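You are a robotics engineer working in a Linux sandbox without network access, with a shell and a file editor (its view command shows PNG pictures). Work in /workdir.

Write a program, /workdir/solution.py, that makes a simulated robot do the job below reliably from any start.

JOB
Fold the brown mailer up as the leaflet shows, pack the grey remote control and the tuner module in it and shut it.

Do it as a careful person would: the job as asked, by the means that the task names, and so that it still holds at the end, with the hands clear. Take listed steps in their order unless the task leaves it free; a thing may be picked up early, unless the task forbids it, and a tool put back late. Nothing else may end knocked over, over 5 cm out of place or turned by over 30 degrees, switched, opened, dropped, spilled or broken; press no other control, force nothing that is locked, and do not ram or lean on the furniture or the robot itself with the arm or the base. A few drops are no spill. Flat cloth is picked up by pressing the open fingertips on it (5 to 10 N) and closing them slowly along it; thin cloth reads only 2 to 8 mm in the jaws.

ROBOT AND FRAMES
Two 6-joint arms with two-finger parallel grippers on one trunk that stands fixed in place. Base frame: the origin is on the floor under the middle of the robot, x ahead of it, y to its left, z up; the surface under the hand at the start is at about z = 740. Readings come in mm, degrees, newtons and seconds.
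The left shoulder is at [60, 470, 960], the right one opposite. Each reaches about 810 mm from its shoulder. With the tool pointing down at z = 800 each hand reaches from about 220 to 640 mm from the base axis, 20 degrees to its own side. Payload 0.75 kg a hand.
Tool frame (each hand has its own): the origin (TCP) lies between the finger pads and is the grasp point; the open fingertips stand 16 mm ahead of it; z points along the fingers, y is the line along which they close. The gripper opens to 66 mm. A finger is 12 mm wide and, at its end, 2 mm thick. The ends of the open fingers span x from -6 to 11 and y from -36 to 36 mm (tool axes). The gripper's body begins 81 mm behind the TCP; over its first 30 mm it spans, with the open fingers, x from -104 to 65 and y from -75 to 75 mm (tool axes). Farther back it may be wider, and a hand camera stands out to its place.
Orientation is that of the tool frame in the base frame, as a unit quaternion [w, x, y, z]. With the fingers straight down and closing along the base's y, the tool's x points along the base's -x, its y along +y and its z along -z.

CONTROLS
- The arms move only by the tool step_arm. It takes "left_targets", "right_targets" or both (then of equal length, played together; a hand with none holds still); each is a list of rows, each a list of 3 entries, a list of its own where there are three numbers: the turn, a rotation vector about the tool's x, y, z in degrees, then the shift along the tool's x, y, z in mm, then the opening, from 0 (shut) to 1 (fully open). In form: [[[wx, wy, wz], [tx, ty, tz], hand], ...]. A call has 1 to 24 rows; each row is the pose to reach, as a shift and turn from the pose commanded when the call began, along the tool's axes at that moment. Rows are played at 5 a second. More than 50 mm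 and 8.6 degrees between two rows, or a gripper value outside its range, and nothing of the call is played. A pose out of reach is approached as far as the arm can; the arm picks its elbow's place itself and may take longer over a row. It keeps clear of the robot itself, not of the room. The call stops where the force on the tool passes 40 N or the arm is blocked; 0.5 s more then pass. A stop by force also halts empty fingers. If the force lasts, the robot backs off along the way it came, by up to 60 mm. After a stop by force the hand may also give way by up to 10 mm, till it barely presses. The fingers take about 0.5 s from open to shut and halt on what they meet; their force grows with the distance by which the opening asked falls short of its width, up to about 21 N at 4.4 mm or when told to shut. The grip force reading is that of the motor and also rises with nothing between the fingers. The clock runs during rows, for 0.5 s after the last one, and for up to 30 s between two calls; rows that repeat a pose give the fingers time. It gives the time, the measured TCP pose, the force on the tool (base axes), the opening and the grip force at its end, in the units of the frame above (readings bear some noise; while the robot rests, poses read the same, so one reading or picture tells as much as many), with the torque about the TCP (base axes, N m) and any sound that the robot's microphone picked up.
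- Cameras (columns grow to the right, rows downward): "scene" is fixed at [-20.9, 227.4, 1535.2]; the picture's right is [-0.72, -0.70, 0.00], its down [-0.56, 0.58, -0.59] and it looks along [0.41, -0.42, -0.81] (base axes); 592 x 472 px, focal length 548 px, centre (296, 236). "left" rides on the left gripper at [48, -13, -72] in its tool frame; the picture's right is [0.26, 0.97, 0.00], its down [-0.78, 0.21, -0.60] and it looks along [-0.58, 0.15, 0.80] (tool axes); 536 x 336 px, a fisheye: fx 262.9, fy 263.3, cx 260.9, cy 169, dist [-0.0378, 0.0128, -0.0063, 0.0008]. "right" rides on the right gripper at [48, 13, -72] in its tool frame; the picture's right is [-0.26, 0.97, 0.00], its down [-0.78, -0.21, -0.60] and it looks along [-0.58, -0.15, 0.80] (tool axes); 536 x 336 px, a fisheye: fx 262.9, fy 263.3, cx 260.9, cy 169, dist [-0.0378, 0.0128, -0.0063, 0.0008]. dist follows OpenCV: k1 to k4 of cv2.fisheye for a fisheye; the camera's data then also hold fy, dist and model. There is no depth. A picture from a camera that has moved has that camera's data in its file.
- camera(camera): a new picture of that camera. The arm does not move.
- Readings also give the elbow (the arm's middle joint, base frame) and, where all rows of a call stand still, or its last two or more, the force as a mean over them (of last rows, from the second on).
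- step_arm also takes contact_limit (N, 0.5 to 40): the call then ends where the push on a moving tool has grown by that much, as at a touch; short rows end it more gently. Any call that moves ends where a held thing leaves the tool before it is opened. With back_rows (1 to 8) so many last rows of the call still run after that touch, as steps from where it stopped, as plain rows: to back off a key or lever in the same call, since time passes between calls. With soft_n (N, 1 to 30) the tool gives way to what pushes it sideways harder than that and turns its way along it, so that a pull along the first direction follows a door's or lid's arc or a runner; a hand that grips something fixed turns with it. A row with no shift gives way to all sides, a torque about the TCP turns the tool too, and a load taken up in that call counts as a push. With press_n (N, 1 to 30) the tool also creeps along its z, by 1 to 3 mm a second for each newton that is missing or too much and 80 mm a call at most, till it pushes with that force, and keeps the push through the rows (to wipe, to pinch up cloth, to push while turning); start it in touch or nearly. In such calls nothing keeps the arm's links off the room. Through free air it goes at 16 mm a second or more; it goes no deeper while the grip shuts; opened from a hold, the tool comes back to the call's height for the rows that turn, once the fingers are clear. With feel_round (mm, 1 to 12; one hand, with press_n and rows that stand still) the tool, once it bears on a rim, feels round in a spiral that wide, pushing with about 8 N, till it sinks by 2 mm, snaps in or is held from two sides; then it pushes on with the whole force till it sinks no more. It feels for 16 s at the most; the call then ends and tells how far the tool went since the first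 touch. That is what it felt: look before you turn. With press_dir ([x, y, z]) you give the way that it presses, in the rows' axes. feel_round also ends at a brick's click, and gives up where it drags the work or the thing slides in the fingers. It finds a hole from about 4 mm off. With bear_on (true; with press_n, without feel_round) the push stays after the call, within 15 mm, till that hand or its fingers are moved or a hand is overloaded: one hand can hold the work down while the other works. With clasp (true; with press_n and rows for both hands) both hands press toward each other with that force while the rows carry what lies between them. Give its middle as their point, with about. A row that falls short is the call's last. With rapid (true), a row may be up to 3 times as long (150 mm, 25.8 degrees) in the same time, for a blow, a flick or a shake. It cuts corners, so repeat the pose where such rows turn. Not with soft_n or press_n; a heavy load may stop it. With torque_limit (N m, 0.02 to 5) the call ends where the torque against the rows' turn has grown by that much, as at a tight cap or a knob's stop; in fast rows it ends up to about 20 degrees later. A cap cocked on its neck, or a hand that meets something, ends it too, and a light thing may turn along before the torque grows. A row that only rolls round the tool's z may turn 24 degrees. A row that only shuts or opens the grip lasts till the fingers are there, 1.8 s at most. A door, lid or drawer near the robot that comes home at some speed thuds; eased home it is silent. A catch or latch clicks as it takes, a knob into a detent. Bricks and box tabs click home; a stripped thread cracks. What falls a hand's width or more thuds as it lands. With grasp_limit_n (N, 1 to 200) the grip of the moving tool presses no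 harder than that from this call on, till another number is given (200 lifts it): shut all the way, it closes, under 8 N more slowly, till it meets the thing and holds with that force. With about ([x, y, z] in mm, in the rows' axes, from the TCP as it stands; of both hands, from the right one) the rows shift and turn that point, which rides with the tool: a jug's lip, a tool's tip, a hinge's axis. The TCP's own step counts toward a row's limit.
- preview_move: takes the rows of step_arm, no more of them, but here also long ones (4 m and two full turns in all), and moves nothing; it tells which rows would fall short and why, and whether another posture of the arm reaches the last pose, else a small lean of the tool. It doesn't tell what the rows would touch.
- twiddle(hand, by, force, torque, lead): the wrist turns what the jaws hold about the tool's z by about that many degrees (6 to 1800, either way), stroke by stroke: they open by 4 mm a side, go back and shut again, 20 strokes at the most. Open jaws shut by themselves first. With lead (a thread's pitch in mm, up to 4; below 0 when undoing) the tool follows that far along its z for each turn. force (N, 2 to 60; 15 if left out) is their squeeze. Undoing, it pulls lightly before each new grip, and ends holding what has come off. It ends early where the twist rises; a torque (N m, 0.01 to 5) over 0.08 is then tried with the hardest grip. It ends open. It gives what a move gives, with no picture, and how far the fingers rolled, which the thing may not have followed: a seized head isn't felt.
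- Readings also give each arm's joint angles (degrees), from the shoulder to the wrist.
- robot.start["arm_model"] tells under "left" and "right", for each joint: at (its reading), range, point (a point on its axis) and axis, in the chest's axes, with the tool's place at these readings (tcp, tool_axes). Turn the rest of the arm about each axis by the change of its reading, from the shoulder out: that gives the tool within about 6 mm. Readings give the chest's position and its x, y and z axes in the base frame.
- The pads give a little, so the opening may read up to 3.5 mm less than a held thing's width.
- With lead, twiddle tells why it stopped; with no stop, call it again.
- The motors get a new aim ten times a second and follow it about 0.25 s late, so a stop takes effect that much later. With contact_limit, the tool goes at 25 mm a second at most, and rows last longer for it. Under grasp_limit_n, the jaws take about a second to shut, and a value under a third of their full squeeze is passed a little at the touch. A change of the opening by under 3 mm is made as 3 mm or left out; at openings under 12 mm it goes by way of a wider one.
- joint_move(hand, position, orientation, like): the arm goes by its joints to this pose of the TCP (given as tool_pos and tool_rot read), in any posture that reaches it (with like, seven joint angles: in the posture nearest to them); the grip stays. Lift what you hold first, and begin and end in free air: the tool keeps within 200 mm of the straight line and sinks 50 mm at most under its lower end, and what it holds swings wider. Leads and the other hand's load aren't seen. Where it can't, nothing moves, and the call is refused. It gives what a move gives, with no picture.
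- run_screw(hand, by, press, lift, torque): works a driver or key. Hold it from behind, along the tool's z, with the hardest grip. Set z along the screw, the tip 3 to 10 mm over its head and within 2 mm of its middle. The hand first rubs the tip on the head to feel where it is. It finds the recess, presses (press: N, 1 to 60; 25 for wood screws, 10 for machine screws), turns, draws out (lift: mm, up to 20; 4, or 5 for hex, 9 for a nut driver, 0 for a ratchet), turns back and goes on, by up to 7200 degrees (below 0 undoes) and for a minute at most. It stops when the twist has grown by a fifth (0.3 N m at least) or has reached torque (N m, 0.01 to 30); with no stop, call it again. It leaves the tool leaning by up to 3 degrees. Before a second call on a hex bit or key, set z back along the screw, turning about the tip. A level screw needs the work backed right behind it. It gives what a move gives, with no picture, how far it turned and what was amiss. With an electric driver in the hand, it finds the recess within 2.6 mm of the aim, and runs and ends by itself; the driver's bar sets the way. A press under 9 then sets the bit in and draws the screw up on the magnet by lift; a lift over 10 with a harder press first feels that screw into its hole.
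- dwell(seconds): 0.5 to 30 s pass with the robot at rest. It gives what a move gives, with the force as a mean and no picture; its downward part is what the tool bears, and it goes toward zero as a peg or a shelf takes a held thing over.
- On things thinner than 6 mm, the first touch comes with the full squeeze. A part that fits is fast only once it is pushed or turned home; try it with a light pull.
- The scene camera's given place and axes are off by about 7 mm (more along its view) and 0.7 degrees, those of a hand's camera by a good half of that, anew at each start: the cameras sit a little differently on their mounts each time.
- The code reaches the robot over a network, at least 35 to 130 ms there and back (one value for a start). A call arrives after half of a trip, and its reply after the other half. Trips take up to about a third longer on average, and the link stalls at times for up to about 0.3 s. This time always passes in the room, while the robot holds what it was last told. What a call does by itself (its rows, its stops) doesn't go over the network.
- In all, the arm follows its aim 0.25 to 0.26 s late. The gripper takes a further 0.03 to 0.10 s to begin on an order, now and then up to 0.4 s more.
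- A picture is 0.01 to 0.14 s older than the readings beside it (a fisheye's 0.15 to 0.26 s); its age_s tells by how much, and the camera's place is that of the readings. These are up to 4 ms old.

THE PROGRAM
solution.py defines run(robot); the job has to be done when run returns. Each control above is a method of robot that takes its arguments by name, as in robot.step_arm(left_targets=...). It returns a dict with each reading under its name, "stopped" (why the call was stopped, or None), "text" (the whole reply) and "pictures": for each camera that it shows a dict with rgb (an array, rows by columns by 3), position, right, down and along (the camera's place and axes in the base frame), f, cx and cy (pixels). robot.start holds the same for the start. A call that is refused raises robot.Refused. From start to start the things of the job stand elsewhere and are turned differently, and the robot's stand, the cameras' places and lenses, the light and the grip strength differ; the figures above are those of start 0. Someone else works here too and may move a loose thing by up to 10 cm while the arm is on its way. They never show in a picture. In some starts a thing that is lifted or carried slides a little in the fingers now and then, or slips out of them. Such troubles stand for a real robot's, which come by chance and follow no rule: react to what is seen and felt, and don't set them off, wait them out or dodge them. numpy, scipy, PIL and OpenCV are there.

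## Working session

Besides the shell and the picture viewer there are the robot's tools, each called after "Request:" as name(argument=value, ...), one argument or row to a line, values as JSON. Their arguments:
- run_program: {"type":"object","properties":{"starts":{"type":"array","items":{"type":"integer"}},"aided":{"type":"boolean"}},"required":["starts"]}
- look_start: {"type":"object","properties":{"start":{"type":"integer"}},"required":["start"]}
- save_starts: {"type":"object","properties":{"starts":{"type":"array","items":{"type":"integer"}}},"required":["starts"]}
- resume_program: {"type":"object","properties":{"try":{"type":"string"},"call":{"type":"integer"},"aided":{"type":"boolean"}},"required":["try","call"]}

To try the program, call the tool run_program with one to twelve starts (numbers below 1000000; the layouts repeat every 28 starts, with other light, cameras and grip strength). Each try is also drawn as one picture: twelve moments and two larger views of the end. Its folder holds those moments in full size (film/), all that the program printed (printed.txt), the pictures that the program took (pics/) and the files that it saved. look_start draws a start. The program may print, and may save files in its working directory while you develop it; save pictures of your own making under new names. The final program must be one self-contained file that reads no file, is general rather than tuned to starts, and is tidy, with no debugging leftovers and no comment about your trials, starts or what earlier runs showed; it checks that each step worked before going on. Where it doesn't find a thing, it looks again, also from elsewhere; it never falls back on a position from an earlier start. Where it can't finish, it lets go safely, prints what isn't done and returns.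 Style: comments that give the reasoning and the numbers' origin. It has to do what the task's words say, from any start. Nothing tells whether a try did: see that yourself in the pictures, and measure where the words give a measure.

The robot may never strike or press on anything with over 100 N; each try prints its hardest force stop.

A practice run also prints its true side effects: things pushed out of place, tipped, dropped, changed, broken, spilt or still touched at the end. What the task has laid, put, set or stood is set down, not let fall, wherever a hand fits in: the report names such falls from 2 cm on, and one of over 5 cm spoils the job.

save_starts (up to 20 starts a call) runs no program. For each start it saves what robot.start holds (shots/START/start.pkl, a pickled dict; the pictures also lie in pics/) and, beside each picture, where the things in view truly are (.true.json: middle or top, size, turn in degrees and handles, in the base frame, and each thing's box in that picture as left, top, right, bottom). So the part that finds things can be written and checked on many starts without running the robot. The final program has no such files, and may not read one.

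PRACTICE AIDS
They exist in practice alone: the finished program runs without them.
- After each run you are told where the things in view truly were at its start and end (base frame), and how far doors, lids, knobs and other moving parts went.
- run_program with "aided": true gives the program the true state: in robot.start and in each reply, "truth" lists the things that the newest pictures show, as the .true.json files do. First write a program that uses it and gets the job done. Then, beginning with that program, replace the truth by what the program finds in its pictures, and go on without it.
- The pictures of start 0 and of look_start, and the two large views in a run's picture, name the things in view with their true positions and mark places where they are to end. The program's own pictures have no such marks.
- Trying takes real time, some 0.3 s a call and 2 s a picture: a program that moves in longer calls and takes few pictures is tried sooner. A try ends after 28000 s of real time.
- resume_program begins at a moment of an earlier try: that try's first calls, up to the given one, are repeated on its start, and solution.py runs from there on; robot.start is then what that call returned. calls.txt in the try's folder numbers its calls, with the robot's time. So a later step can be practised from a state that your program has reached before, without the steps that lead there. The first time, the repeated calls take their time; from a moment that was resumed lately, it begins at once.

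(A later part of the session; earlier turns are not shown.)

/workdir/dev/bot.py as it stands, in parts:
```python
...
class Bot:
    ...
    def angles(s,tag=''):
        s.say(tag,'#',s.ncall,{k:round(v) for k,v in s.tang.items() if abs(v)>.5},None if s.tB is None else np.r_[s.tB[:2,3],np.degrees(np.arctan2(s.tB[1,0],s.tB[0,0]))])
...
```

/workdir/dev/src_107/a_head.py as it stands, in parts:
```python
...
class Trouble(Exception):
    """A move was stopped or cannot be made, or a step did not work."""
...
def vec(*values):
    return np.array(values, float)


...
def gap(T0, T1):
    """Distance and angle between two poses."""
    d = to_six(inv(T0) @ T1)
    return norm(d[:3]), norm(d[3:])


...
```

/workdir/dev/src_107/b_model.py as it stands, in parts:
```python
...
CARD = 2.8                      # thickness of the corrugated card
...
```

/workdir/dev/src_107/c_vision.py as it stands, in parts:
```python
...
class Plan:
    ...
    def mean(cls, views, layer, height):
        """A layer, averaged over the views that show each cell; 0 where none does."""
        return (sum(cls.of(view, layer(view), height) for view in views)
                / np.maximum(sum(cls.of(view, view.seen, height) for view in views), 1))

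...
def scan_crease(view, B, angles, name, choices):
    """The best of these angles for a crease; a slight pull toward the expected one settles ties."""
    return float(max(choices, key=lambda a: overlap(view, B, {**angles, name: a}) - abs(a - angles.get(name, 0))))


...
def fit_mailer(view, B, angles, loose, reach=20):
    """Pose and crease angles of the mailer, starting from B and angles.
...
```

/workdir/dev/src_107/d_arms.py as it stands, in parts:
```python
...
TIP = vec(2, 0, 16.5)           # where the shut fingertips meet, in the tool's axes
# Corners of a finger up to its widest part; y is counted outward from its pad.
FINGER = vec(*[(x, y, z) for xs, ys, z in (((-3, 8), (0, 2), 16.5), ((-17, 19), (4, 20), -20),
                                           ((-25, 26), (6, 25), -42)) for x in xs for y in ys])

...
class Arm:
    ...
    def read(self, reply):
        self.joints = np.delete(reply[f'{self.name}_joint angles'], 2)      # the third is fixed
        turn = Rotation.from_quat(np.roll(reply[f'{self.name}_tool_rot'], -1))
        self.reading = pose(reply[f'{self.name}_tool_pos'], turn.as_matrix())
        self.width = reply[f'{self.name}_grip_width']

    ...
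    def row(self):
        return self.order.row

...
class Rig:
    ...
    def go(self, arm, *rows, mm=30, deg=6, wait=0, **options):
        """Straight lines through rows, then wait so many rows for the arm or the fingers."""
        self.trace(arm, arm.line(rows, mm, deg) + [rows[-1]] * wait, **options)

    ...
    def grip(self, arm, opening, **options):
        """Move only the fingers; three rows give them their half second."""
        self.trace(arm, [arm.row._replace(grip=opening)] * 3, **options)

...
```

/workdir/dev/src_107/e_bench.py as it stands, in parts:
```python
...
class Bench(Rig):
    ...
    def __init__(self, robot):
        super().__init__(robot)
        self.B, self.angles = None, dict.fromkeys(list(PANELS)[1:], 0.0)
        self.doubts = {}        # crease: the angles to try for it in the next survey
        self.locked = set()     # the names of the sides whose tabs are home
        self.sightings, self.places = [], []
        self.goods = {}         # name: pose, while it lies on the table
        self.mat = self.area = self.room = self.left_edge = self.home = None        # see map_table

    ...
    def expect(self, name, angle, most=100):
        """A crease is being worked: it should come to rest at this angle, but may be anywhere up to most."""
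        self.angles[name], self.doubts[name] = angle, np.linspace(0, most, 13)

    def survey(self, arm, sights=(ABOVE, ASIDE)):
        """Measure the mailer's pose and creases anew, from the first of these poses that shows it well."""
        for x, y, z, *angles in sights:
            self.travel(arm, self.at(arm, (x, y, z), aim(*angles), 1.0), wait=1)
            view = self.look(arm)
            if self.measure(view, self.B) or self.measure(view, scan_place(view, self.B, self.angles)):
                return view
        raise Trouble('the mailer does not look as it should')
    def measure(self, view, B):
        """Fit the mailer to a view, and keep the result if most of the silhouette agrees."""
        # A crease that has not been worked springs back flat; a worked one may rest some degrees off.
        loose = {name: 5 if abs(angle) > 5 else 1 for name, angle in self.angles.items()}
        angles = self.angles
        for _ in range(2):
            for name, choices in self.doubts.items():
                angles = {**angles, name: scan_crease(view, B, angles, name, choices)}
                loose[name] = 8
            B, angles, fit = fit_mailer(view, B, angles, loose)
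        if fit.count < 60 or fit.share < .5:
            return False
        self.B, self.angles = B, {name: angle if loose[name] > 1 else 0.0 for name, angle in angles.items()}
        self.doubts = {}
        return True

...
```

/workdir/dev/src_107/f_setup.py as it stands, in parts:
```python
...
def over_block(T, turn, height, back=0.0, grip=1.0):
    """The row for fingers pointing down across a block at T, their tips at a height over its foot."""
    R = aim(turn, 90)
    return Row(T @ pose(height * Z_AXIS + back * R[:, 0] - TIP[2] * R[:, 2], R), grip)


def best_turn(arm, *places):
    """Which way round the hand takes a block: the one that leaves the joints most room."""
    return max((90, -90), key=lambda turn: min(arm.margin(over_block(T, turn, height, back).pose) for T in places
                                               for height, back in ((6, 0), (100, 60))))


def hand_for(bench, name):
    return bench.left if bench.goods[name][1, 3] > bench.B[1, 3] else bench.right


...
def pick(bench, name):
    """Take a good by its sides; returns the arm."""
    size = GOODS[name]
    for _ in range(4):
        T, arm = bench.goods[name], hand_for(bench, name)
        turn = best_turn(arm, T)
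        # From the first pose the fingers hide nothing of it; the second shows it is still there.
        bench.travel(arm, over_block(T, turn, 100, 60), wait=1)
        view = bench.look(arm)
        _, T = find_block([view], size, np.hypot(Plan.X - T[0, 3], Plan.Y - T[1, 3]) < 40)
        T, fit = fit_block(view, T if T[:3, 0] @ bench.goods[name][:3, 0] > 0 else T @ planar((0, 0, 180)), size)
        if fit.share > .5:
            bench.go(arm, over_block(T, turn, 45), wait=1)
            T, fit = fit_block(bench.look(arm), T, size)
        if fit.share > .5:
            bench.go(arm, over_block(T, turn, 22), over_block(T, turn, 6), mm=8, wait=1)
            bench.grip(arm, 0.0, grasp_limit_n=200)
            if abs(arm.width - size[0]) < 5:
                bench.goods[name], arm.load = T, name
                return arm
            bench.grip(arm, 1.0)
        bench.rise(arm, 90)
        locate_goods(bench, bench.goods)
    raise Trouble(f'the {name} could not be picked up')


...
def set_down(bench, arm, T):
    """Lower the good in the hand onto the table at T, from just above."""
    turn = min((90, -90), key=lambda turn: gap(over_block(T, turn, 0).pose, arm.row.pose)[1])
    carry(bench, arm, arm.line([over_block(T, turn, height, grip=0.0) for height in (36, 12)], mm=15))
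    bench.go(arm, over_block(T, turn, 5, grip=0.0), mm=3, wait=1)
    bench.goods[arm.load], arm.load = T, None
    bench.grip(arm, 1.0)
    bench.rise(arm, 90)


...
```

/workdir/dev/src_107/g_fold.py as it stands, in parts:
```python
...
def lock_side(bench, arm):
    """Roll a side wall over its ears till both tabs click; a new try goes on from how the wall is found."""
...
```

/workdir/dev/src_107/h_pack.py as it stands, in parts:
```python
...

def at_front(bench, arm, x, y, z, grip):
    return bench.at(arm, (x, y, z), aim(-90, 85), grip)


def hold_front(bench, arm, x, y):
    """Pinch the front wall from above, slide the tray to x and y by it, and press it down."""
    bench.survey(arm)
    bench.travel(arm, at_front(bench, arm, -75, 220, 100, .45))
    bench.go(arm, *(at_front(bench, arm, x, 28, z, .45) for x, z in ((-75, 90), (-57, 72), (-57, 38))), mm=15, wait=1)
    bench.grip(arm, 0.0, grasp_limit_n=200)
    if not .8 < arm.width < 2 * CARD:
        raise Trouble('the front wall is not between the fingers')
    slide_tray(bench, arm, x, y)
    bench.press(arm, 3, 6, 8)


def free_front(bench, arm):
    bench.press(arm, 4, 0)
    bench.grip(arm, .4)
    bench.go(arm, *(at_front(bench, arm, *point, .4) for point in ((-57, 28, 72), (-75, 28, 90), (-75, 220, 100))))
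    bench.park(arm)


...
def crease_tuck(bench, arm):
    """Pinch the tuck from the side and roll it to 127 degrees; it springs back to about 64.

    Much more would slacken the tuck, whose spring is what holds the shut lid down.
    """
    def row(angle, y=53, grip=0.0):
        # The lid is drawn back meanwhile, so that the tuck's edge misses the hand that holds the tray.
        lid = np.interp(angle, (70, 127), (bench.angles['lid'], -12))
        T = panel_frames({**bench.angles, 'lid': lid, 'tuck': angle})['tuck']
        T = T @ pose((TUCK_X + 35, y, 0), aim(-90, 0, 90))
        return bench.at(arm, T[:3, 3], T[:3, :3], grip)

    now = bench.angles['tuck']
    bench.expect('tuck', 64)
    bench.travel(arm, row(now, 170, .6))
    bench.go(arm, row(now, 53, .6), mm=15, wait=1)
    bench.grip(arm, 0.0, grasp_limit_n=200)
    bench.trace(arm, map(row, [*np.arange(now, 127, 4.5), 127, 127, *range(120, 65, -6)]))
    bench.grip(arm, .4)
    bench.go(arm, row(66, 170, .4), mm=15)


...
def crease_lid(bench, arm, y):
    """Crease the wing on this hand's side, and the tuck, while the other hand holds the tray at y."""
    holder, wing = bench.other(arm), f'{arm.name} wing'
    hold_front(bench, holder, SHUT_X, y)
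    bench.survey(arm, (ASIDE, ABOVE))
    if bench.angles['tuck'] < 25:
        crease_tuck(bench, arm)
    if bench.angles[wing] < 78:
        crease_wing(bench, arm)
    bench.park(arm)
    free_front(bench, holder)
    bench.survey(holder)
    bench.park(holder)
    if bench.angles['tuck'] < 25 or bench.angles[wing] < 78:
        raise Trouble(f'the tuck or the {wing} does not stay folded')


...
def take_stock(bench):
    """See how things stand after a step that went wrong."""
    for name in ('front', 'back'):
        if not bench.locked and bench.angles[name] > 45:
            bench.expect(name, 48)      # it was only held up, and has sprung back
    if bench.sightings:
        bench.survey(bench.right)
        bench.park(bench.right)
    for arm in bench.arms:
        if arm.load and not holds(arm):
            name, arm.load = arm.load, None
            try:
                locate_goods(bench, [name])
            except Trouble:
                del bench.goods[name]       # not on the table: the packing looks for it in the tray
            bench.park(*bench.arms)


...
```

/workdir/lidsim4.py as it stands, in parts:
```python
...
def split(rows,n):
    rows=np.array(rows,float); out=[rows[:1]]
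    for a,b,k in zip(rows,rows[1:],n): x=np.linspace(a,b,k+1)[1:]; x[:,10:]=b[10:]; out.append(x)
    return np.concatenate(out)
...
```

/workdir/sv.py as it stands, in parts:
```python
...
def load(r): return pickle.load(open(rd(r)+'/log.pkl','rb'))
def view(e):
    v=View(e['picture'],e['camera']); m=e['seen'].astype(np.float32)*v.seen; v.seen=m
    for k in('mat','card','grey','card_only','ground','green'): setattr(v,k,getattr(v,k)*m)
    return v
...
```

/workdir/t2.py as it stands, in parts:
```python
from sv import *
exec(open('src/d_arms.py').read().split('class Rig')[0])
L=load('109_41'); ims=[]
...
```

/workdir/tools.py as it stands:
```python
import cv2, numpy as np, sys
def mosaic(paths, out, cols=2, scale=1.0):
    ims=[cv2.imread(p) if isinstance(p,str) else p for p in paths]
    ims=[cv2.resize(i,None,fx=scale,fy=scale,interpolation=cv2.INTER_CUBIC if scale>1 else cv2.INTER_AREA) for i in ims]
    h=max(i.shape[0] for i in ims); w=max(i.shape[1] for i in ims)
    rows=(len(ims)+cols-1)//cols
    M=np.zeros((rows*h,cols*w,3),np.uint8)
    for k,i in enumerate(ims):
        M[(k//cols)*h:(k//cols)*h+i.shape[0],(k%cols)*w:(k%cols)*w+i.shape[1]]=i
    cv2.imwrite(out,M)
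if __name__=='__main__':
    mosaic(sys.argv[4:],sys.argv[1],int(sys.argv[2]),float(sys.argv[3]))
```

View /workdir/v/a.png

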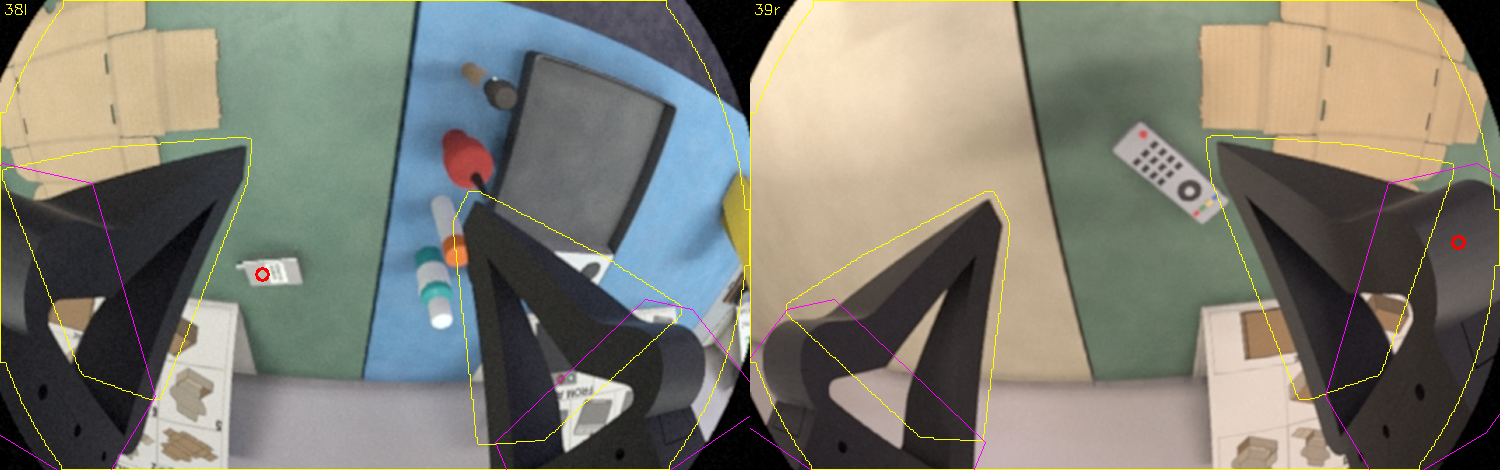

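```bash
cd /workdir; grep -n -B7 -A14 'STOP' runs/109_start39/say.txt | cut -c1-260; echo; grep -n -B10 -A6 'TROUB' runs/109_start44/say.txt | cut -c1-260
```

```text
153-#166 . prepare_side:13 r [-71.9  60.2 199.8] e [-2  0  0] F [-4  7 -2] w 66.0 o 16 
154-#167 SURVEY prepare_side:13 r True n423 s0.96 e0.20 B [369.  -8.  -0.] off [ 5.2 -1.5 -0.3] rfear=83/82 rbear=7/8 rinn=27/25
155-#168 . pry_up:18 r [ 83.7 118.5  85.8] e [2 1 0] F [-6  6  2] w 66.0 o 16 
156-#169 . pry_up:19 r [ 82.9 118.1  11.5] e [1 1 1] F [ 2 -2  2] w 66.0 o 18 
157-#170 . pry_up:20 r [ 84.  116.7   4.6] e [2 4 2] F [-9  9  6] w 66.0 o 15 
158-#171 . pry_up:21 r [ 83.1 109.3   4.8] e [ 1 -1  2] F [-3 11  4] w 58.5 o 18 
159-#174 . pry_up:24 r [75.2 87.  41.4] e [-7 -2 -6] F [-10  11  -4] w 3.6 o 17 lout=2 rbear=87 B[366  -5   1]
160:#175 STOP stopped in row 2 (left hand): the force on the tool passed its limit at 40 N (th
161-#175 . pry_up:26 r [75.5 83.9 43.4] e [0 0 0] F [0 0 0] w 66.0 o 0 lout=0 rbear=55
162-#175 TROUBLE ['prepare_right:1273', 'prepare_side:1257', 'crease_ear:1233', 'pry_up:1215', 'play:1994', 'play:677', 'after_stop:704'] Trouble('stopped in row 2 (left hand): the force on the tool passed its limit at 40 N (the readings are from after the sto
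163-#176 . back_out:3 l [ 0.3 41.9  5. ] e [1 0 0] F [ 1 -1 -5] w 16.1 o 2 rbear=53 B[362  -5   2]
164-#177 . back_out:12 l [ 1.7 79.9 83.7] e [ 2 -3  6] F [ 6 -7 -4] w 16.1 o 1 
165-#178 . back_out:12 l [  1.1  83.5 167.7] e [2 1 6] F [ 1  0 -5] w 16.1 o 1 
166-#179 . retreat:8 l [-40.  338.2 247.6] e [3 0 4] F [ 6 -3  1] w 65.7 o 1 
167-#179 . sync left
168-#181 . back_out:3 r [77.8 83.1 45.7] e [ 2 -2  3] F [ 7 -6 -2] w 66.0 o 4  B[363  -3   2]
169-#182 . back_out:12 r [ 79.7  97.1 132. ] e [ 3 -1  6] F [ 0 -2 -4] w 66.0 o 4 rbear=45
170-#183 . back_out:12 r [ 79.2  98.1 218.1] e [2 0 8] F [-1  0 -4] w 66.0 o 2 
171-#184 . retreat:8 r [-35.9 324.  250.3] e [3 1 7] F [ 6 -4  2] w 66.0 o 3 
172-#184 . sync right
173-#186 . take_stock:6 r [-70.5  56.8 200.6] e [-1 -3  1] F [-5  8 -2] w 66.0 o 2 
174-#187 SURVEY take_stock:6 r True n422 s1.00 e0.25 B [368.  -3.   2.] off [ 5.3 -0.3  0.1] rbear=45/45

43-#48 . set_down:7 r [ 10.4 339.7  93.6] e [-1  1 -1] F [ 0  0 -5] w 66.0 o 3 
44-#48 SPOT tuner module [435. 310.]
45-#50 . pick:7 l [ 95.  353.4  99.4] e [ 1  1 -1] F [-7  3  1] w 66.0 o 3 
46-#51 . find 68 0.86 [372. 292. 114.]
47-#51 BLOCK _fit_block:3 n200 s0.91 e0.34 [370. 292. 118.] off [ 6.1 -1.3 -0.1]
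48-#52 . pick:12 l [ 41.8 323.9  44.5] e [ 0 -1 -1] F [ 1 -1  3] w 66.0 o 4 
49-#53 BLOCK _fit_block:3 n162 s0.92 e0.24 [372. 292. 117.] off [ 7.7 -0.6 -0.6]
50-#54 . pick:15 l [ 43.3 324.9   5.6] e [ 0 -1  0] F [ 1 -1  3] w 66.0 o 3 
51-#55 . pick:16 l [ 43.7 324.9   5.2] e [ 0 -1 -1] F [ 2 -2  9] w 38.8 o 3 
52-#55 . move_good:7 l [ 43.7 324.9   5.2] e [ 0 -1 -1] F [ 2 -2  9] w 38.8 o 3 
53:#55 TROUBLE ['make_room:1143', 'bring_blank:1131', 'clear_table:1097', 'move_good:1050', 'carry:1019', 'trace:725', 'play:1994', 'play:664', 'orders_for:649', 'next_order:605'] Trouble('the left hand cannot reach [372. 292. 771.]')
54-#56 . put_back:4 l [ 44.  326.8 116.9] e [ 0  1 -2] F [ 0 -1 -5] w 38.8 o 3 
55-#58 . put_back:5 l [ 41.1 323.3 120.6] e [1 0 1] F [ 5 -3 -3] w 38.8 o 3 
56-#59 . set_down:3 l [ 40.3 324.2  11. ] e [ 0  0 -1] F [ 3 -1  2] w 38.8 o 2 
57-#60 . set_down:4 l [ 40.7 324.    5.4] e [1 0 0] F [2 0 8] w 38.8 o 1 
58-#61 . set_down:6 l [ 40.1 324.5   4. ] e [ 0  1 -1] F [0 0 2] w 66.0 o 2 
59-#62 . set_down:7 l [ 40.2 324.6  93.2] e [ 0  1 -2] F [ 0  0 -5] w 66.0 o 3 
--
76-#82 . find 68 0.80 [372. 295. 120.]
77-#82 SPOT tuner module [435. 310.]
78-#83 . pick:7 l [-14.5 295.8  99.1] e [ 0  1 -1] F [ 0 -2  4] w 66.0 o 7 
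79-#84 . find 68 0.88 [372. 292. 114.]
80-#84 BLOCK _fit_block:3 n177 s0.93 e0.26 [375. 294. 118.] off [-1.3 -6.4 -0.3]
81-#85 . pick:12 l [ 42.7 322.5  44.6] e [1 2 0] F [-4  4  2] w 66.0 o 6 
82-#86 BLOCK _fit_block:3 n160 s0.93 e0.24 [374. 293. 118.] off [-2.4 -7.3 -0.3]
83-#87 . pick:15 l [ 40.  320.    5.2] e [-1  0 -1] F [1 0 2] w 66.0 o 6 
84-#88 . pick:16 l [ 40.  319.9   5. ] e [-1  0 -1] F [-2  2  2] w 38.8 o 5 
85-#88 . move_good:7 l [ 40.  319.9   5. ] e [-1  0 -1] F [-2  2  2] w 38.8 o 5 
86:#88 TROUBLE ['make_room:1143', 'bring_blank:1131', 'clear_table:1097', 'move_good:1050', 'carry:1019', 'trace:725', 'play:1994', 'play:664', 'orders_for:649', 'next_order:605'] Trouble('the left hand cannot reach [374. 293. 783.]')
87-#89 . put_back:4 l [ 41.  319.5 116.2] e [ 0  0 -2] F [ 0  0 -5] w 38.8 o 5 
88-#91 . put_back:5 l [ 44.  319.7 120.9] e [ 0 -2  1] F [ 2 -1 -2] w 38.8 o 3 
89-#92 . set_down:3 l [ 43.5 320.6  10.5] e [-1 -1 -2] F [ 1 -1  2] w 38.8 o 4 
90-#93 . set_down:4 l [ 43.9 320.3   4.9] e [ 0 -1  0] F [ 0  0 10] w 38.8 o 2 
91-#94 . set_down:6 l [ 43.  321.3   2.7] e [-1  0 -2] F [-1  1  2] w 66.0 o 2 
92-#95 . set_down:7 l [ 44.  321.8  93. ] e [ 0  0 -2] F [ 0  0 -4] w 66.0 o 3 
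```

```bash
cd /workdir; cat src/g_fold.py
```

```text
# -------------------------------------------------------------------------------- folding the tray
# A crease of this card springs back fully from 12 degrees, and from more to about 0.58 of the
# excess. So a flap that is to stay upright is first folded nearly double.

HOLD = 12       # N on the floor panel: far more than it takes to bend a crease (2 to 3 N)
RAISED = 14     # degrees from which a fingertip fits under a flap's edge


def sole(R, finger):
    """How far the lowest corner of a fingertip lies under the middle of its inner edge."""
    return -min((R @ (x, finger * y, 0))[2] for x in (-5.5, 5.5) for y in (0, 2))


def hold_floor(bench, arm, x=0, pitch=60):
    """Pin the floor panel with shut fingertips; the other hand looks whether they are on it."""
    R, before = aim(-90, pitch, 180), bench.B
    bench.travel(arm, bench.at(arm, (x, 42, 85), R))
    bench.go(arm, bench.at(arm, (x, 42, 10), R), mm=15)
    bench.trace(arm, [bench.at(arm, (x, 42, 4), R, force=(0, 0, -HOLD * k)) for k in (.2, .4, .7, 1)])
    bench.survey(bench.other(arm))
    if not bench.is_near(before, 20, 8):
        raise Trouble('the mailer has been moved')


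def let_go(bench, arm):
    bench.press(arm, .6 * HOLD, .3 * HOLD, 0)
    bench.rise(arm, 80)


def slide_tray(bench, arm, x, y):
    """Slide the mailer by the wall that the hand holds, and set it square."""
    goal = on_table(x, y, 0)
    bench.go(arm, Row(goal @ inv(bench.B) @ arm.row.pose, 0.0, -Z_AXIS), mm=5, deg=1.5, wait=1)
    bench.B = goal


def beside(bench, arm, x, y, z, pitch, grip=1.0, force=(0, 0, 0)):
    """The row for the outer finger's tip at a side flap; its jaws close across the flap's edge."""
    R = aim(-90, pitch, -90)
    return bench.at(arm, (x, y, z + sole(R, 1)), R, grip, 1, force)


def pry_up(bench, arm, x, edge, length, squeeze, top, depth):
    """Lift a side flap off the table by its edge, to the angle top.

    No finger fits under flat card. So the outer pad stands on the table, aiming depth under it; the
    jaws press it against the edge with a set force, and it rises, taking the edge along by friction.
    The inner finger stays in the air, and the other hand takes up the push.
    """
    holder, hinge = bench.other(arm), edge - length

    def row(y, z, angle=0.0, share=0.0, grip=1.0):
        c, s = cos_sin(angle)
        return beside(bench, arm, x, y, z, 81, force=.75 * squeeze * share * vec(0, -c, -s))._replace(grip=grip)

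    def braced(shares):
        # The card's friction on the mat bears 4 N of the squeeze.
        push = row(edge, 0, share=1 - 4 / squeeze).force
        return [holder.row._replace(force=-HOLD * Z_AXIS - k * push) for k in shares]

    bench.travel(arm, row(edge + 7, 80))
    bench.go(arm, row(edge + 7, 5), mm=15)
    bench.go(arm, row(edge + 7, -depth), row(edge + 2, -depth), mm=2)
    bench.play({arm: [row(edge, -depth, 0, k, 0.0) for k in (.3, .6, 1)], holder: braced((.3, .6, 1))},
               grasp_limit_n=squeeze)
    arc = [(hinge + length * cos_sin(a)[0], length * cos_sin(a)[1], a) for a in range(1, top + 1)]
    bench.trace(arm, [row(*place, 1, 0.0) for place in arc])
    y, z, _ = arc[-1]
    bench.play({arm: [row(y, z + 1, top, .5), row(y + 5, z + 3)], holder: braced((.5, 0))}, grasp_limit_n=200)
    bench.go(arm, row(edge + 7, z + 3), mm=15)


def crease_ear(bench, arm, name, depth):
    """Fold an ear in to 160 degrees, from where it springs back upright."""
    end, flat = 1 if 'back' in name else -1, bench.angles[name] < 30

    def row(y, z, angle=0):
        # The hand stands upright at the front, where the deck is near; at the back it leans to reach.
        return beside(bench, arm, 82 * end, y, z, np.interp(angle, (80, 140), (65 if end > 0 else 80, 80)), .8)

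    def under(angle):
        (c, s), r = cos_sin(angle), np.interp(angle, (10, 45), (48, 42))
        return row(EAR_Y + r * c + HALF * s, r * s - HALF * c, angle)

    bench.expect(name, 86)
    if flat:
        pry_up(bench, arm, 82 * end, 143, 53, 4, 53, depth)
    else:
        bench.travel(arm, beside(bench, arm, 82 * end, 150, 80, 80))
    bench.go(arm, row(149, 6), row(138, 7), *map(under, range(20, 161, 10)), mm=10, wait=2)
    bench.go(arm, row(80, 45, 160), row(100, 70, 160), row(100, 110, 160))


def bend_inner(bench, arm, depth):
    """Bend an inner side wall up, so that a finger fits under it; its crease is twice an ear's length."""
    bench.expect(f'{arm.name} inner', 20, 45)
    pry_up(bench, arm, -3, 221, 60, 9, 46, depth)
    bench.rise(arm, 80)


def prepare_side(bench, arm):
    """Crease both ears of a side, and bend its inner wall."""
    holder, inner = bench.other(arm), f'{arm.name} inner'
    ears = f'{arm.name} back ear', f'{arm.name} front ear'
    if not bench.is_near(bench.home, 20, 6):
        bring_blank(bench)
    hold_floor(bench, holder)
    for depth in (1.5, 3, 2, 4):
        for ear in ears:
            if bench.angles[ear] < 75:
                crease_ear(bench, arm, ear, depth)
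        if bench.angles[inner] < RAISED:
            bend_inner(bench, arm, depth)
        bench.survey(arm)
        if bench.angles[inner] >= RAISED and all(bench.angles[ear] >= 75 for ear in ears):
            bench.park(arm)
            let_go(bench, holder)
            return bench.park(holder)
    raise Trouble(f'the flaps on the {arm.name} could not be lifted')


def prepare_left(bench):
    prepare_side(bench, bench.left)


def prepare_right(bench):
    prepare_side(bench, bench.right)


def tilt_wall(bench, name):
    """Bend the back or the front wall up by its right ear, so that a finger fits under it."""
    left, right = bench.arms
    end, R, pinch = (1, aim(0, 96), (36, 36)) if name == 'back' else (-1, aim(0, 76), (30, 38))
    point = vec((WALL_X + pinch[0]) * end, EAR_Y + 1, HALF + pinch[1]) + 10 * R[:, 2]

    def row(angle, grip=0.0, over=0):
        T = turn_about((WALL_X * end, 0, HALF), -end * Y_AXIS, angle) @ pose(point, R)
        return bench.at(right, T[:3, 3] + (0, 0, over), T[:3, :3], grip)

    hold_floor(bench, left)
    for _ in range(3):
        now = bench.angles[name]
        bench.expect(name, 18, 42)
        bench.travel(right, row(now, .4, 60))
        bench.go(right, row(now, .4), mm=15, wait=1)
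        bench.grip(right, 0.0, grasp_limit_n=200)
        # Beyond 54 degrees the hand's camera would meet the other ear.
        bench.trace(right, map(row, [*np.arange(now, 54, 3), 54, 54, 49, 44, 39, 34]))
        bench.grip(right, .3)
        bench.rise(right, 70)
        bench.survey(right)
        if bench.angles[name] > 8:
            bench.park(right)
            let_go(bench, left)
            return bench.park(left)
    raise Trouble(f'the {name} wall could not be lifted')


def tilt_back(bench):
    if not bench.is_near(bench.home, 20, 6):
        bring_blank(bench)
    tilt_wall(bench, 'back')


def tilt_front(bench):
    # With the lid off the table there is room under the leaning leaflet.
    if not bench.is_near(on_table(WORK_X, WORK_Y, 0), 9, 4):
        slide_blank(bench, on_table(WORK_X, WORK_Y, 0))
    tilt_wall(bench, 'front')


def raise_front(bench, arm):
    """Push the front wall upright with one finger, and end holding it between both."""
    def row(x, z, grip=1.0, upright=0.0, force=0.0):
        R = rot(X_AXIS, -15 * upright) @ aim(0, 84 + 6 * upright, -90)
        return bench.at(arm, (x, 44, z + sole(aim(0, 84, -90), 1)), R, grip, 1, (force, 0, 0))

    def under(angle, r, grip=1.0):
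        c, s = cos_sin(angle)
        return row(-WALL_X - r * c - HALF * s, max(r * s - HALF * c, 0), grip, np.interp(angle, (30, 90), (0, 1)),
                   grip * np.interp(angle, (0, 30, 90), (1, 1.6, 2.5)))

    bench.expect('front', 87)
    bench.travel(arm, row(-125, 80))
    bench.go(arm, row(-125, 4), mm=15, wait=1)
    bench.go(arm, row(-112, 4), mm=4)
    bench.trace(arm, [under(a, np.interp(a, (0, 50), (56, 46))) for a in (*range(6, 31, 3), *range(35, 91, 5))])
    bench.trace(arm, [under(90, r, grip) for r, grip in ((43, .8), (40, .6), (38, .4), (36, .2), (36, 0), (36, 0))])


def astride(bench, arm, x, z, pitch, grip, y=EAR_Y + 1):
    """The row for fingers that reach in over the front wall, one on each side of a side wall."""
    R = aim(0, pitch, 180)
    return bench.at(arm, (x, y, z + sole(R, 0)), R, grip)


def prop_front(bench, arm):
    """Stand the open fingers astride the front ear: they pin the floor and keep the front wall up."""
    bench.travel(arm, astride(bench, arm, 0, 100, 56, .4))
    bench.go(arm, astride(bench, arm, 10, 35, 48, .4), astride(bench, arm, 23, 9, 44, .4), mm=12, wait=1)
    bench.go(arm, astride(bench, arm, 26, CARD, 44, .4), mm=3, wait=1)
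    # The wall springs back with 2 N. Were it to lean out by 5 degrees, its ear would block the side wall's top.
    bench.trace(arm, [arm.row._replace(force=bench.B[:3, :3] @ (2 * k, 0, -12 * k)) for k in (.25, .5, .75, 1)])


def raise_back(bench, arm):
    """Raise the back wall by the lid's far end, where it takes least force, till its ear is in the other hand."""
    holder, start = bench.other(arm), bench.angles['back']

    def row(angle, inward, away=(0, 0, 0)):
        # The lower finger goes under the tuck from the side, and the hand rolls as the lid rises.
        share = np.interp(angle, (16, 90), (0, 1))
        point = vec(WALL_X + 200, 78.5, 0) + inward * vec(.33, -.82, -.47)
        R = aim(-68 - 4 * share, 28, -62 + 52 * share)
        return bench.at(arm, apply(turn_about((WALL_X, 0, HALF), -Y_AXIS, angle), point) + away, R, 1.0, 1)

    bench.expect('back', 87)
    bench.travel(arm, row(start - 3, -25, (0, 0, 60)))
    bench.go(arm, row(start - 3, 16, (0, 35, 0)), row(start - 3, 16), mm=12)
    # The lid's own crease gives by some degrees, so the push goes on to 96.
    bench.trace(arm, [row(a, np.interp(a, (start, start + 20), (16, 32))) for a in np.linspace(start, 96, 31)])
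    bench.trace(holder, [holder.row._replace(grip=0.0)] * 3, grasp_limit_n=200)
    bench.go(arm, row(86, 32), row(86, -25), mm=10)


def check_upright(bench, arm, name):
    bench.expect(name, 87)
    bench.survey(arm, (ASIDE, ABOVE))
    if bench.angles[name] < 78:
        raise Trouble(f'the {name} wall does not stand')


def at_side(bench, arm, y, z, pitch, width=0.0, force=(0, 0), finger=-1, x=-22):
    """The row for the inner (or outer) finger's tip at a side wall; the hand leans forward to miss the lid."""
    R = aim(-90, pitch, -90) @ rot(Y_AXIS, -12)
    return bench.at(arm, (x, y, z), R, width / OPEN, finger, (0, *force))


def on_outer(angle, r, off=0.0):
    """y and z of a point r up the outer wall when it stands at an angle, and off its middle plane outward."""
    c, s = cos_sin(angle)
    return SIDE_Y + r * c + off * s, HALF + r * s - off * c


def crease_top(bench, arm):
    """Bend the crease between the outer wall and its narrow top, and the outer wall's own.

    A crease is weaker once it has been bent, so a mere push would only bend the inner wall further.
    Pinched together with the top, it cannot.
    """
    def under(y, z, width):
        return at_side(bench, arm, y, z, 50, width, finger=1, x=-34)

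    def pinching(outer, pitch, deep=-1.5, width=0.0):
        y, z = on_outer(outer, TOP_Y - SIDE_Y) - deep * vec(*cos_sin(pitch))
        return at_side(bench, arm, y, z, pitch, width, finger=0, x=-34)

    # The outer finger slides under the bent inner wall as far as the top, and lifts the side by it.
    bench.travel(arm, under(240, 45, 44))
    bench.go(arm, under(228, 7, 44), mm=12, wait=1)
    bench.go(arm, under(190, 7, 44), under(154, 6, 44), mm=4)
    bench.trace(arm, [under(*on_outer(angle, 59, HALF), 30) for angle in range(8, 36, 3)]
                + [under(*on_outer(35, 59, HALF), width) for width in (24, 18, 12, 6)])
    bench.trace(arm, [pinching(35, 50, 2)] * 3, grasp_limit_n=200)
    if arm.width < CARD / 3:
        raise Trouble('the side wall is not between the fingers')
    bench.trace(arm, [pinching(*p) for p in np.linspace((35, 50, 2), (6, 105, -1.5), 16)] + [pinching(6, 105)] * 2)
    bench.angles.update({f'{arm.name} top': 47.0, f'{arm.name} outer': 40.0})
    bench.trace(arm, [pinching(*p) for p in np.linspace((6, 105), (86, 105), 21)]
                + [pinching(*p) for p in np.linspace((86, 105), (50, 100), 8)])
    bench.go(arm, pinching(50, 100, -1.5, 30), wait=2)
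    bench.go(arm, pinching(50, 100, -90, 30), mm=15)


def between(bench, arm, station):
    """The row for a station: y and z of the inner fingertip, of the outer one, and of the force."""
    y, z, outer_y, outer_z, *force = station
    across = outer_y - y, z - outer_z
    return at_side(bench, arm, y, z, np.degrees(np.arctan2(*across)), norm(across), force)


def steer_tips(bench, arm, *stations):
    bench.trace(arm, [between(bench, arm, station) for a, b in zip(stations, stations[1:])
                      for station in np.linspace(a, b, 5)[1:]])


def roll_side(bench, arm):
    """Stand the outer wall up, swing the inner one down over the ears, and close the jaws on both.

    The inner finger bears on the inner wall 15 mm from its crease. If an earlier try has left that
    wall bent further, it passes over it and the outer finger does the pushing. Neither has to slide
    on the card, where the pads would stick.
    """
    first = (156, 44, 182, 14, 0, 0)
    bench.travel(arm, Row(pose(70 * Z_AXIS) @ between(bench, arm, first).pose, 40 / OPEN))
    bench.go(arm, between(bench, arm, first), mm=15)
    steer_tips(bench, arm, first, (141, 60, 167, 29, 0, 0), (124, 70.5, 150, 39.5, -1, 0), (104, 76, 129.5, 44.5, -1, 0),
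               (89.5, 77, 112.5, 54, -1.5, 0), (75, 74.5, 96, 57.5, -1.5, -1), (73, 65, 97, 55, -1, -3),
               (73, 54, 98, 50, -1, -3), (68, 40, 98, 40, 0, 0), (65, 29, 96, 33, 0, 0),
               (73, 28.5, 95, 32, 0, 0), (80, 30.5, 95, 32, 0, 0), (87, 33, 95, 32, 0, 0))


def seat_tabs(bench, arm):
    """Slide the shut jaws down both walls, which draws the tabs into their slots."""
    def row(z, pitch=90, force=0.0):
        return at_side(bench, arm, 90.5, z, pitch, force=(0, -force))

    bench.trace(arm, [row(32, pitch) for pitch in (83, 83, 86, 90, 90)])
    bench.trace(arm, [row(z, force=min(12, 3 * (32 - z))) for z in (31, *range(30, 17, -2), 18)], grasp_limit_n=14)
    bench.trace(arm, [Row(arm.tool() @ pose((0, 0, -3)), .4)] * 3, grasp_limit_n=200)
    bench.rise(arm, 60)


def press_top(bench, arm):
    """Press on the inner edge of the wall's top, which takes the tabs their last two millimetres."""
    bench.travel(arm, at_side(bench, arm, 88, 120, 90))
    bench.go(arm, at_side(bench, arm, 88, 80, 90), at_side(bench, arm, 88, 69, 90), mm=6, wait=1)
    bench.trace(arm, [at_side(bench, arm, 88, 65, 90, force=(0, -force)) for force in (3, 6, 9, 12, 15, 17, 17)])
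    bench.rise(arm, 60)


def lock_side(bench, arm):
    """Roll a side wall over its ears till both tabs click; a new try goes on from how the wall is found."""
    outer, top, inner = (f'{arm.name} {part}' for part in ('outer', 'top', 'inner'))
    bench.clicks = 0
    for _ in range(4):
        try:
            if bench.angles[outer] < 22:
                if bench.angles[inner] < RAISED - 4:
                    bend_inner(bench, arm, 2.5)
                crease_top(bench, arm)
            roll_side(bench, arm)
            seat_tabs(bench, arm)
        except Trouble:
            bench.back_out(arm)
        bench.expect(inner, bench.angles[inner], 72)
        bench.expect(outer, 90 if bench.clicks else 50, 90)
        bench.survey(arm, (ASIDE, ABOVE))
        if bench.angles[outer] > 78:        # only its tabs can keep it up
            press_top(bench, arm)
            if bench.clicks >= 2:
                bench.angles.update(dict.fromkeys((outer, top, inner), 90.0))
                bench.locked.add(arm.name)
                return bench.park(arm)
    raise Trouble(f'the tabs of the {arm.name} wall did not click home')


def fold_right(bench):
    """Raise the front and back walls; the left hand keeps them up till the right side locks them."""
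    left, right = bench.arms
    if 'right' in bench.locked:
        return
    hold_floor(bench, left, 22, 66)
    raise_front(bench, right)
    let_go(bench, left)
    if not bench.is_near(on_table(WORK_X, WORK_Y, 0), 18, 6):
        bench.park(left)
        slide_tray(bench, right, WORK_X, WORK_Y)
    check_upright(bench, left, 'front')
    prop_front(bench, left)
    bench.grip(right, .3)
    bench.rise(right, 70)
    check_upright(bench, right, 'front')
    raise_back(bench, right)
    check_upright(bench, right, 'back')
    lock_side(bench, right)
    bench.go(left, Row(left.row.pose, .4), wait=2)
    bench.rise(left, 90)
    bench.go(left, astride(bench, left, -10, 130, 60, .4))
    bench.park(left)


def fold_left(bench):
    """The right hand holds the tray by its finished wall while the left one rolls the other."""
    left, right = bench.arms

    def row(x, z, pitch=50):
        return astride(bench, right, x, z, pitch, .45, 89)

    if 'left' in bench.locked:
        return
    bench.survey(right)
    bench.travel(right, row(-6, 100, 58))
    bench.go(right, row(6, 40, 53), row(18, 9), mm=12, wait=1)
    # The left hand's body will reach 363 mm out, and the neighbour's things begin 35 mm beyond the mat.
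    aside = np.clip(bench.left_edge - 335, -70, WORK_Y)
    if not bench.is_near(on_table(WORK_X, aside, 0), 12, 5):
        bench.grip(right, 0.0, grasp_limit_n=200)
        slide_tray(bench, right, WORK_X, aside)
        bench.go(right, row(18, 9), wait=2)
    bench.go(right, row(18, CARD), mm=3, wait=1)
    bench.press(right, 3, 6, 10, 13)
    bench.grip(right, 0.0, grasp_limit_n=200)
    bench.survey(left, (ASIDE, ABOVE))
    lock_side(bench, left)
    bench.press(right, 8, 4, 1)
    slide_tray(bench, right, WORK_X, WORK_Y)
    bench.go(right, Row(right.row.pose, .45), wait=2)
    bench.go(right, row(6, 40, 53), row(-6, 110, 58), mm=15)
    bench.park(right)
```

```bash
cd /workdir; grep -h 'crease_tuck:1[5-9]' runs/10[89]*/say.txt | cut -c1-130 | head -12; cat > t3.py <<'E'
from sv import *
import collections
res=collections.defaultdict(list)
runs=sorted(glob.glob('runs/10[189]_*'))
def meas(v,B,A0,scans,w):
    v.card_only=v.card-w*np.maximum(v.mat,v.grey)
    loose={n:5 if abs(a)>5 else 1 for n,a in A0.items()}; A=A0
    for _ in range(2):
        for n in scans:
            most={'lid':90}.get(n, 45 if 'inner' in n and A0[n]<21 else 72 if 'inner' in n else 90 if 'outer' in n else 42 if A0[n]==18 else 100)
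            A={**A,n:scan_crease(v,B,A,n,np.linspace(0,most,13))}; loose[n]=8
        B,A,fit=fit_mailer(v,B,A,loose)
    return A
for r in runs:
    for e in pickle.load(open(r+'/log.pkl','rb')):
        if e.get('scans') and e['tang']:
            v=view(e)
            out=[meas(v,e['B'],e['angles'],e['scans'],w) for w in (1,2,3.5)]
            for n in e['scans']:
                if n in e['tang']:
                    t=e['tang'][n]; er=[round(o[n]-t) for o in out]
                    k=n.split()[-1]; res[k].append(er)
                    if max(map(abs,er))>12 and k!='inner': print(r[5:],e['n'],n,round(t),er)
for k,v in res.items():
    v=np.abs(v); print(k,len(v),v.mean(0),(v>10).sum(0))
E
time python3 t3.py
```

```text
#399 . crease_tuck:15 r [ 58.6  51.8 210. ] e [ 0 -1  3] F [-4  2  2] w 39.9 o 5 
#400 . crease_tuck:16 r [ 59.3  51.2 209.6] e [ 0 -2  2] F [-5  3  3] w 1.7 o 5 
#402 . crease_tuck:17 r [ 23.6  49.8 187.7] e [-3 -3  1] F [ 4 -4  1] w 1.7 o 4 lid=0 tuck=66 B[367  12   2]
#403 . crease_tuck:18 r [ 24.4  52.1 184.5] e [-2 -1 -2] F [ 2 -2 -4] w 26.7 o 4 tuck=61
#404 . crease_tuck:19 r [ 28.3 170.4 185.4] e [ 2  0 -1] F [ 6 -1 -5] w 26.7 o 3 
#419 . crease_tuck:15 r [ 58.4  51.2 209.2] e [-1 -2  2] F [-6  3  3] w 40.0 o 8 
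#420 . crease_tuck:16 r [ 59.4  50.9 209. ] e [-1 -2  2] F [-3  4  2] w 1.9 o 8 
#422 . crease_tuck:17 r [ 23.   49.6 187. ] e [-5 -3  0] F [ 5 -5  0] w 1.9 o 7 back=90 lid=1 tuck=65 B[363   9   1]
#423 . crease_tuck:18 r [ 25.2  52.4 186.6] e [-2 -1  0] F [ 3 -2 -4] w 25.9 o 5 tuck=60
#424 . crease_tuck:19 r [ 27.3 169.6 186.8] e [0 0 0] F [ 5 -2 -6] w 25.9 o 5 
#425 . crease_tuck:15 r [ 57.3  53.3 209.4] e [-1  0  2] F [-6  5  2] w 40.0 o 8 
#426 . crease_tuck:16 r [ 58.7  52.6 209. ] e [0 0 2] F [-5  3  4] w 1.9 o 7 tuck=0
101_start36 279 front 88 [4, 4, 13]
101_start36 505 lid 91 [-14, -14, -14]
101_start36 511 lid 91 [-14, -14, -14]
101_start46 488 lid 91 [-16, -16, -16]
101_start48 307 front 87 [3, 3, 13]
101_start52 409 tuck 52 [-17, 1, 1]
101_start56 261 front 87 [5, 5, 13]
101_start56 487 lid 91 [-13, -13, -13]
101_start56 493 lid 91 [-14, -14, -14]
108_start33 417 tuck 61 [-25, 32, 40]
108_start34 437 tuck 60 [3, 42, 42]
108_start35 443 tuck 60 [17, 42, 42]
108_start37 410 tuck 60 [6, 41, 41]
108_start58 386 tuck 60 [7, 42, 42]
108_start60 422 tuck 59 [43, 43, 43]
109_start38 419 tuck 60 [-26, 16, 42]
109_start38 474 tuck 60 [-56, -56, -40]
109_start38 506 tuck 58 [-52, -52, -41]
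109_start38 538 tuck 57 [-46, -46, -41]
109_start39 428 tuck 60 [-22, 41, 41]
109_start40 438 tuck 59 [-23, 7, 41]
109_start42 408 tuck 60 [-3, 34, 42]
109_start44 524 tuck 59 [-21, 16, 41]
ear 78 [0.2 0.3 0.2] [0 0 0]
inner 74 [33.5 33.7 33.8] [35 35 35]
back 34 [0.6 0.6 0.7] [0 0 0]
front 51 [2.  2.  2.7] [0 0 4]
outer 37 [0.5 0.5 0.5] [0 0 0]
tuck 20 [18.6 25.6 29.1] [11 13 14]
wing 34 [0.8 0.8 0.8] [0 0 0]
lid 36 [5.3 5.3 5.3] [8 8 8]
real	3m49.749s
user	3m47.982s
sys	0m0.718s
```

```bash
cd /workdir; cp -r src dev/src_109; python3 - <<'E'
import re
def sub(f,a,b):
    s=open('src/'+f).read(); assert s.count(a)==1,(f,a,s.count(a)); open('src/'+f,'w').write(s.replace(a,b))
sub('d_arms.py','''# Corners of a finger up to its widest part; y is counted outward from its pad.
FINGER = vec(*[(x, y, z) for xs, ys, z in (((-3, 8), (0, 2), 16.5), ((-17, 19), (4, 20), -20),
                                           ((-25, 26), (6, 25), -42)) for x in xs for y in ys])''',
'''# Corners of a finger from its tip to its foot; y is counted outward from its pad.
FINGER = vec(*[(x, y, z) for xs, ys, z in (((-3, 8), (0, 2), 16.5), ((-17, 19), (4, 20), -20),
                                           ((-25, 26), (6, 25), -42), ((-25, 26), (12, 42), -68))
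               for x in xs for y in ys])''')
sub('e_bench.py',"        self.locked = set()     # the names of the sides whose tabs are home\n","        self.settled = set()    # creases whose angle is surer than a picture could make it\n")
sub('e_bench.py','''        self.angles[name], self.doubts[name] = angle, np.linspace(0, most, 13)
''','''        self.angles[name], self.doubts[name] = angle, np.linspace(0, most, 13)
        self.settled.discard(name)

    def settle(self, names, angle):
        for name in names:
            self.angles[name] = angle
            self.doubts.pop(name, None)
            self.settled.add(name)
''')
sub('e_bench.py','''        loose = {name: 5 if abs(angle) > 5 else 1 for name, angle in self.angles.items()}
''','''        loose = {name: 5 if abs(angle) > 5 else 1 for name, angle in self.angles.items() if name not in self.settled}
''')
sub('e_bench.py',"{name: angle if loose[name] > 1 else 0.0 for name, angle in angles.items()}","{name: 0.0 if loose.get(name) == 1 else angle for name, angle in angles.items()}")
sub('g_fold.py','''                bench.angles.update(dict.fromkeys((outer, top, inner), 90.0))
                bench.locked.add(arm.name)
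''','''                bench.settle((outer, top, inner, f'{arm.name} front ear', f'{arm.name} back ear', 'front', 'back'), 90)
''')
sub('g_fold.py',"    if 'right' in bench.locked:","    if 'right outer' in bench.settled:")
sub('g_fold.py',"    if 'left' in bench.locked:","    if 'left outer' in bench.settled:")
sub('h_pack.py',"if not bench.locked and bench.angles[name] > 45:","if name not in bench.settled and bench.angles[name] > 45:")
sub('h_pack.py','''it springs back to about 64.
''','''it springs back to about 60.
''')
sub('h_pack.py','''    bench.expect('tuck', 64)
''','''    bench.expect('tuck', now)
''')
sub('h_pack.py','''    bench.grip(arm, .4)
    bench.go(arm, row(66, 170, .4), mm=15)
''','''    # From above the bent tuck is seen edge-on, so its having stayed in the jaws is the better proof.
    if not has_card(arm):
        raise Trouble('the tuck is not between the fingers')
    bench.settle(['tuck'], 60)
    bench.grip(arm, .4)
    bench.go(arm, row(66, 170, .4), mm=15)
''')
sub('h_pack.py',"    if not .8 < arm.width < 2 * CARD:\n","    if not has_card(arm):\n")
sub('h_pack.py','''def at_front(''','''def has_card(arm):
    """The pads give, so one layer of card reads 1 to 3 mm."""
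    return .8 < arm.width < 2 * CARD


def at_front(''')
sub('h_pack.py',"    if bench.angles['tuck'] < 25:\n        crease_tuck","    if 'tuck' not in bench.settled:\n        crease_tuck")
sub('h_pack.py','''    if bench.angles['tuck'] < 25 or bench.angles[wing] < 78:
        raise Trouble(f'the tuck or the {wing} does not stay folded')''','''    if bench.angles[wing] < 78:
        raise Trouble(f'the {wing} does not stay folded')''')
sub('f_setup.py','''def hand_for(''','''def present_turn(arm, T):
    """The way round that is nearest to how the hand stands now."""
    return min((90, -90), key=lambda turn: gap(over_block(T, turn, 0).pose, arm.row.pose)[1])


def hand_for(''')
sub('f_setup.py',"    turn = min((90, -90), key=lambda turn: gap(over_block(T, turn, 0).pose, arm.row.pose)[1])\n    carry","    turn = present_turn(arm, T)\n    carry")
sub('f_setup.py',"    turn = best_turn(arm, T)\n    goal","    turn = present_turn(arm, T)\n    goal")
E
grep -n 'locked' src/*.py dry2.py; grep -h -E 'SURVEY fold_left' runs/10[89]*/say.txt | cut -c1-150 | head -3
cat > t4.py <<'E'
from sv import *
for r in sorted(glob.glob('runs/10[89]_*')):
    print(r,[(round(e['tang']['front']),round(e['tang']['back'])) for e in pickle.load(open(r+'/log.pkl','rb')) if e['by'].startswith(('fold_left','put_in'))])
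E
python3 t4.py; grep -h 'crease_tuck:17' runs/10*/say.txt | awk '{for(i=1;i<=NF;i++) if($i=="w") printf "%s ", $(i+1)}'
```

```text
#298 SURVEY fold_left:9 r True n241 s0.82 e0.22 B [388. -16.   4.] off [-4.1 -9.1 -0.4] lbear=92/82 rfear=83/90 rbear=83/90
#309 SURVEY fold_left:21 l True n304 s0.83 e0.16 B [378. -11.  -1.] off [-2.9 -8.2 -0.5] lbear=91/82 rfear=83/90 rbear=83/90
#321 SURVEY fold_left:9 r True n227 s0.80 e0.19 B [381. -13.   4.] off [-1.8 -5.7 -1. ] lbear=91/82 rfear=82/90
runs/108_start33 [(91, 86), (89, 87), (89, 89), (89, 89)]
runs/108_start34 [(90, 86), (90, 87), (89, 89), (89, 89)]
runs/108_start35 [(89, 86), (89, 86), (89, 89), (89, 89)]
runs/108_start37 [(90, 86), (90, 87), (89, 89), (89, 89)]
runs/108_start58 [(90, 86), (90, 87), (89, 89), (89, 89)]
runs/108_start60 [(90, 86), (88, 87), (89, 89), (89, 89)]
runs/109_start38 [(90, 86), (90, 87), (89, 89), (89, 89)]
runs/109_start39 [(90, 86), (89, 87), (89, 89), (89, 89)]
runs/109_start40 [(90, 87), (89, 87), (89, 89), (89, 89)]
runs/109_start41 []
runs/109_start42 [(90, 87), (89, 87), (89, 89), (89, 89)]
runs/109_start44 [(90, 87), (90, 87), (89, 89), (89, 89)]
2.0 1.7 1.9 2.0 2.1 1.9 1.8 1.8 0.0 1.0 1.8 1.8 2.0 1.8 1.8 
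```

```bash
cd /workdir; grep -E 'crease_tuck:17.* w (0.0|1.0)' runs/10*/say.txt | cut -c1-170; python3 - <<'E'
def sub(f,a,b):
    s=open('src/'+f).read(); assert s.count(a)==1,(f,a,s.count(a)); open('src/'+f,'w').write(s.replace(a,b))
sub('g_fold.py',"f'{arm.name} back ear', 'front', 'back'), 90)","f'{arm.name} back ear'), 90)")
sub('g_fold.py',"    lock_side(bench, left)\n","    lock_side(bench, left)\n    bench.settle(('front', 'back'), 90)\n")
sub('h_pack.py',"if name not in bench.settled and bench.angles[name] > 45:","if not bench.settled and bench.angles[name] > 45:")
E
./mk.sh; grep -n 'locked\|settled' dry2.py dry.py
```

```text
runs/109_start38/say.txt:#465 . crease_tuck:17 l [ -8.   53.7 176. ] e [-2  1 -2] F [ 5 -3 -5] w 0.0 o 13 tuck=60
runs/109_start38/say.txt:#497 . crease_tuck:17 l [-12.4  50.6 178.7] e [-5 -2  1] F [ 4 -6 -5] w 1.0 o 6 back=91 lid=6 tuck=76 B[366  -6  -2]
```

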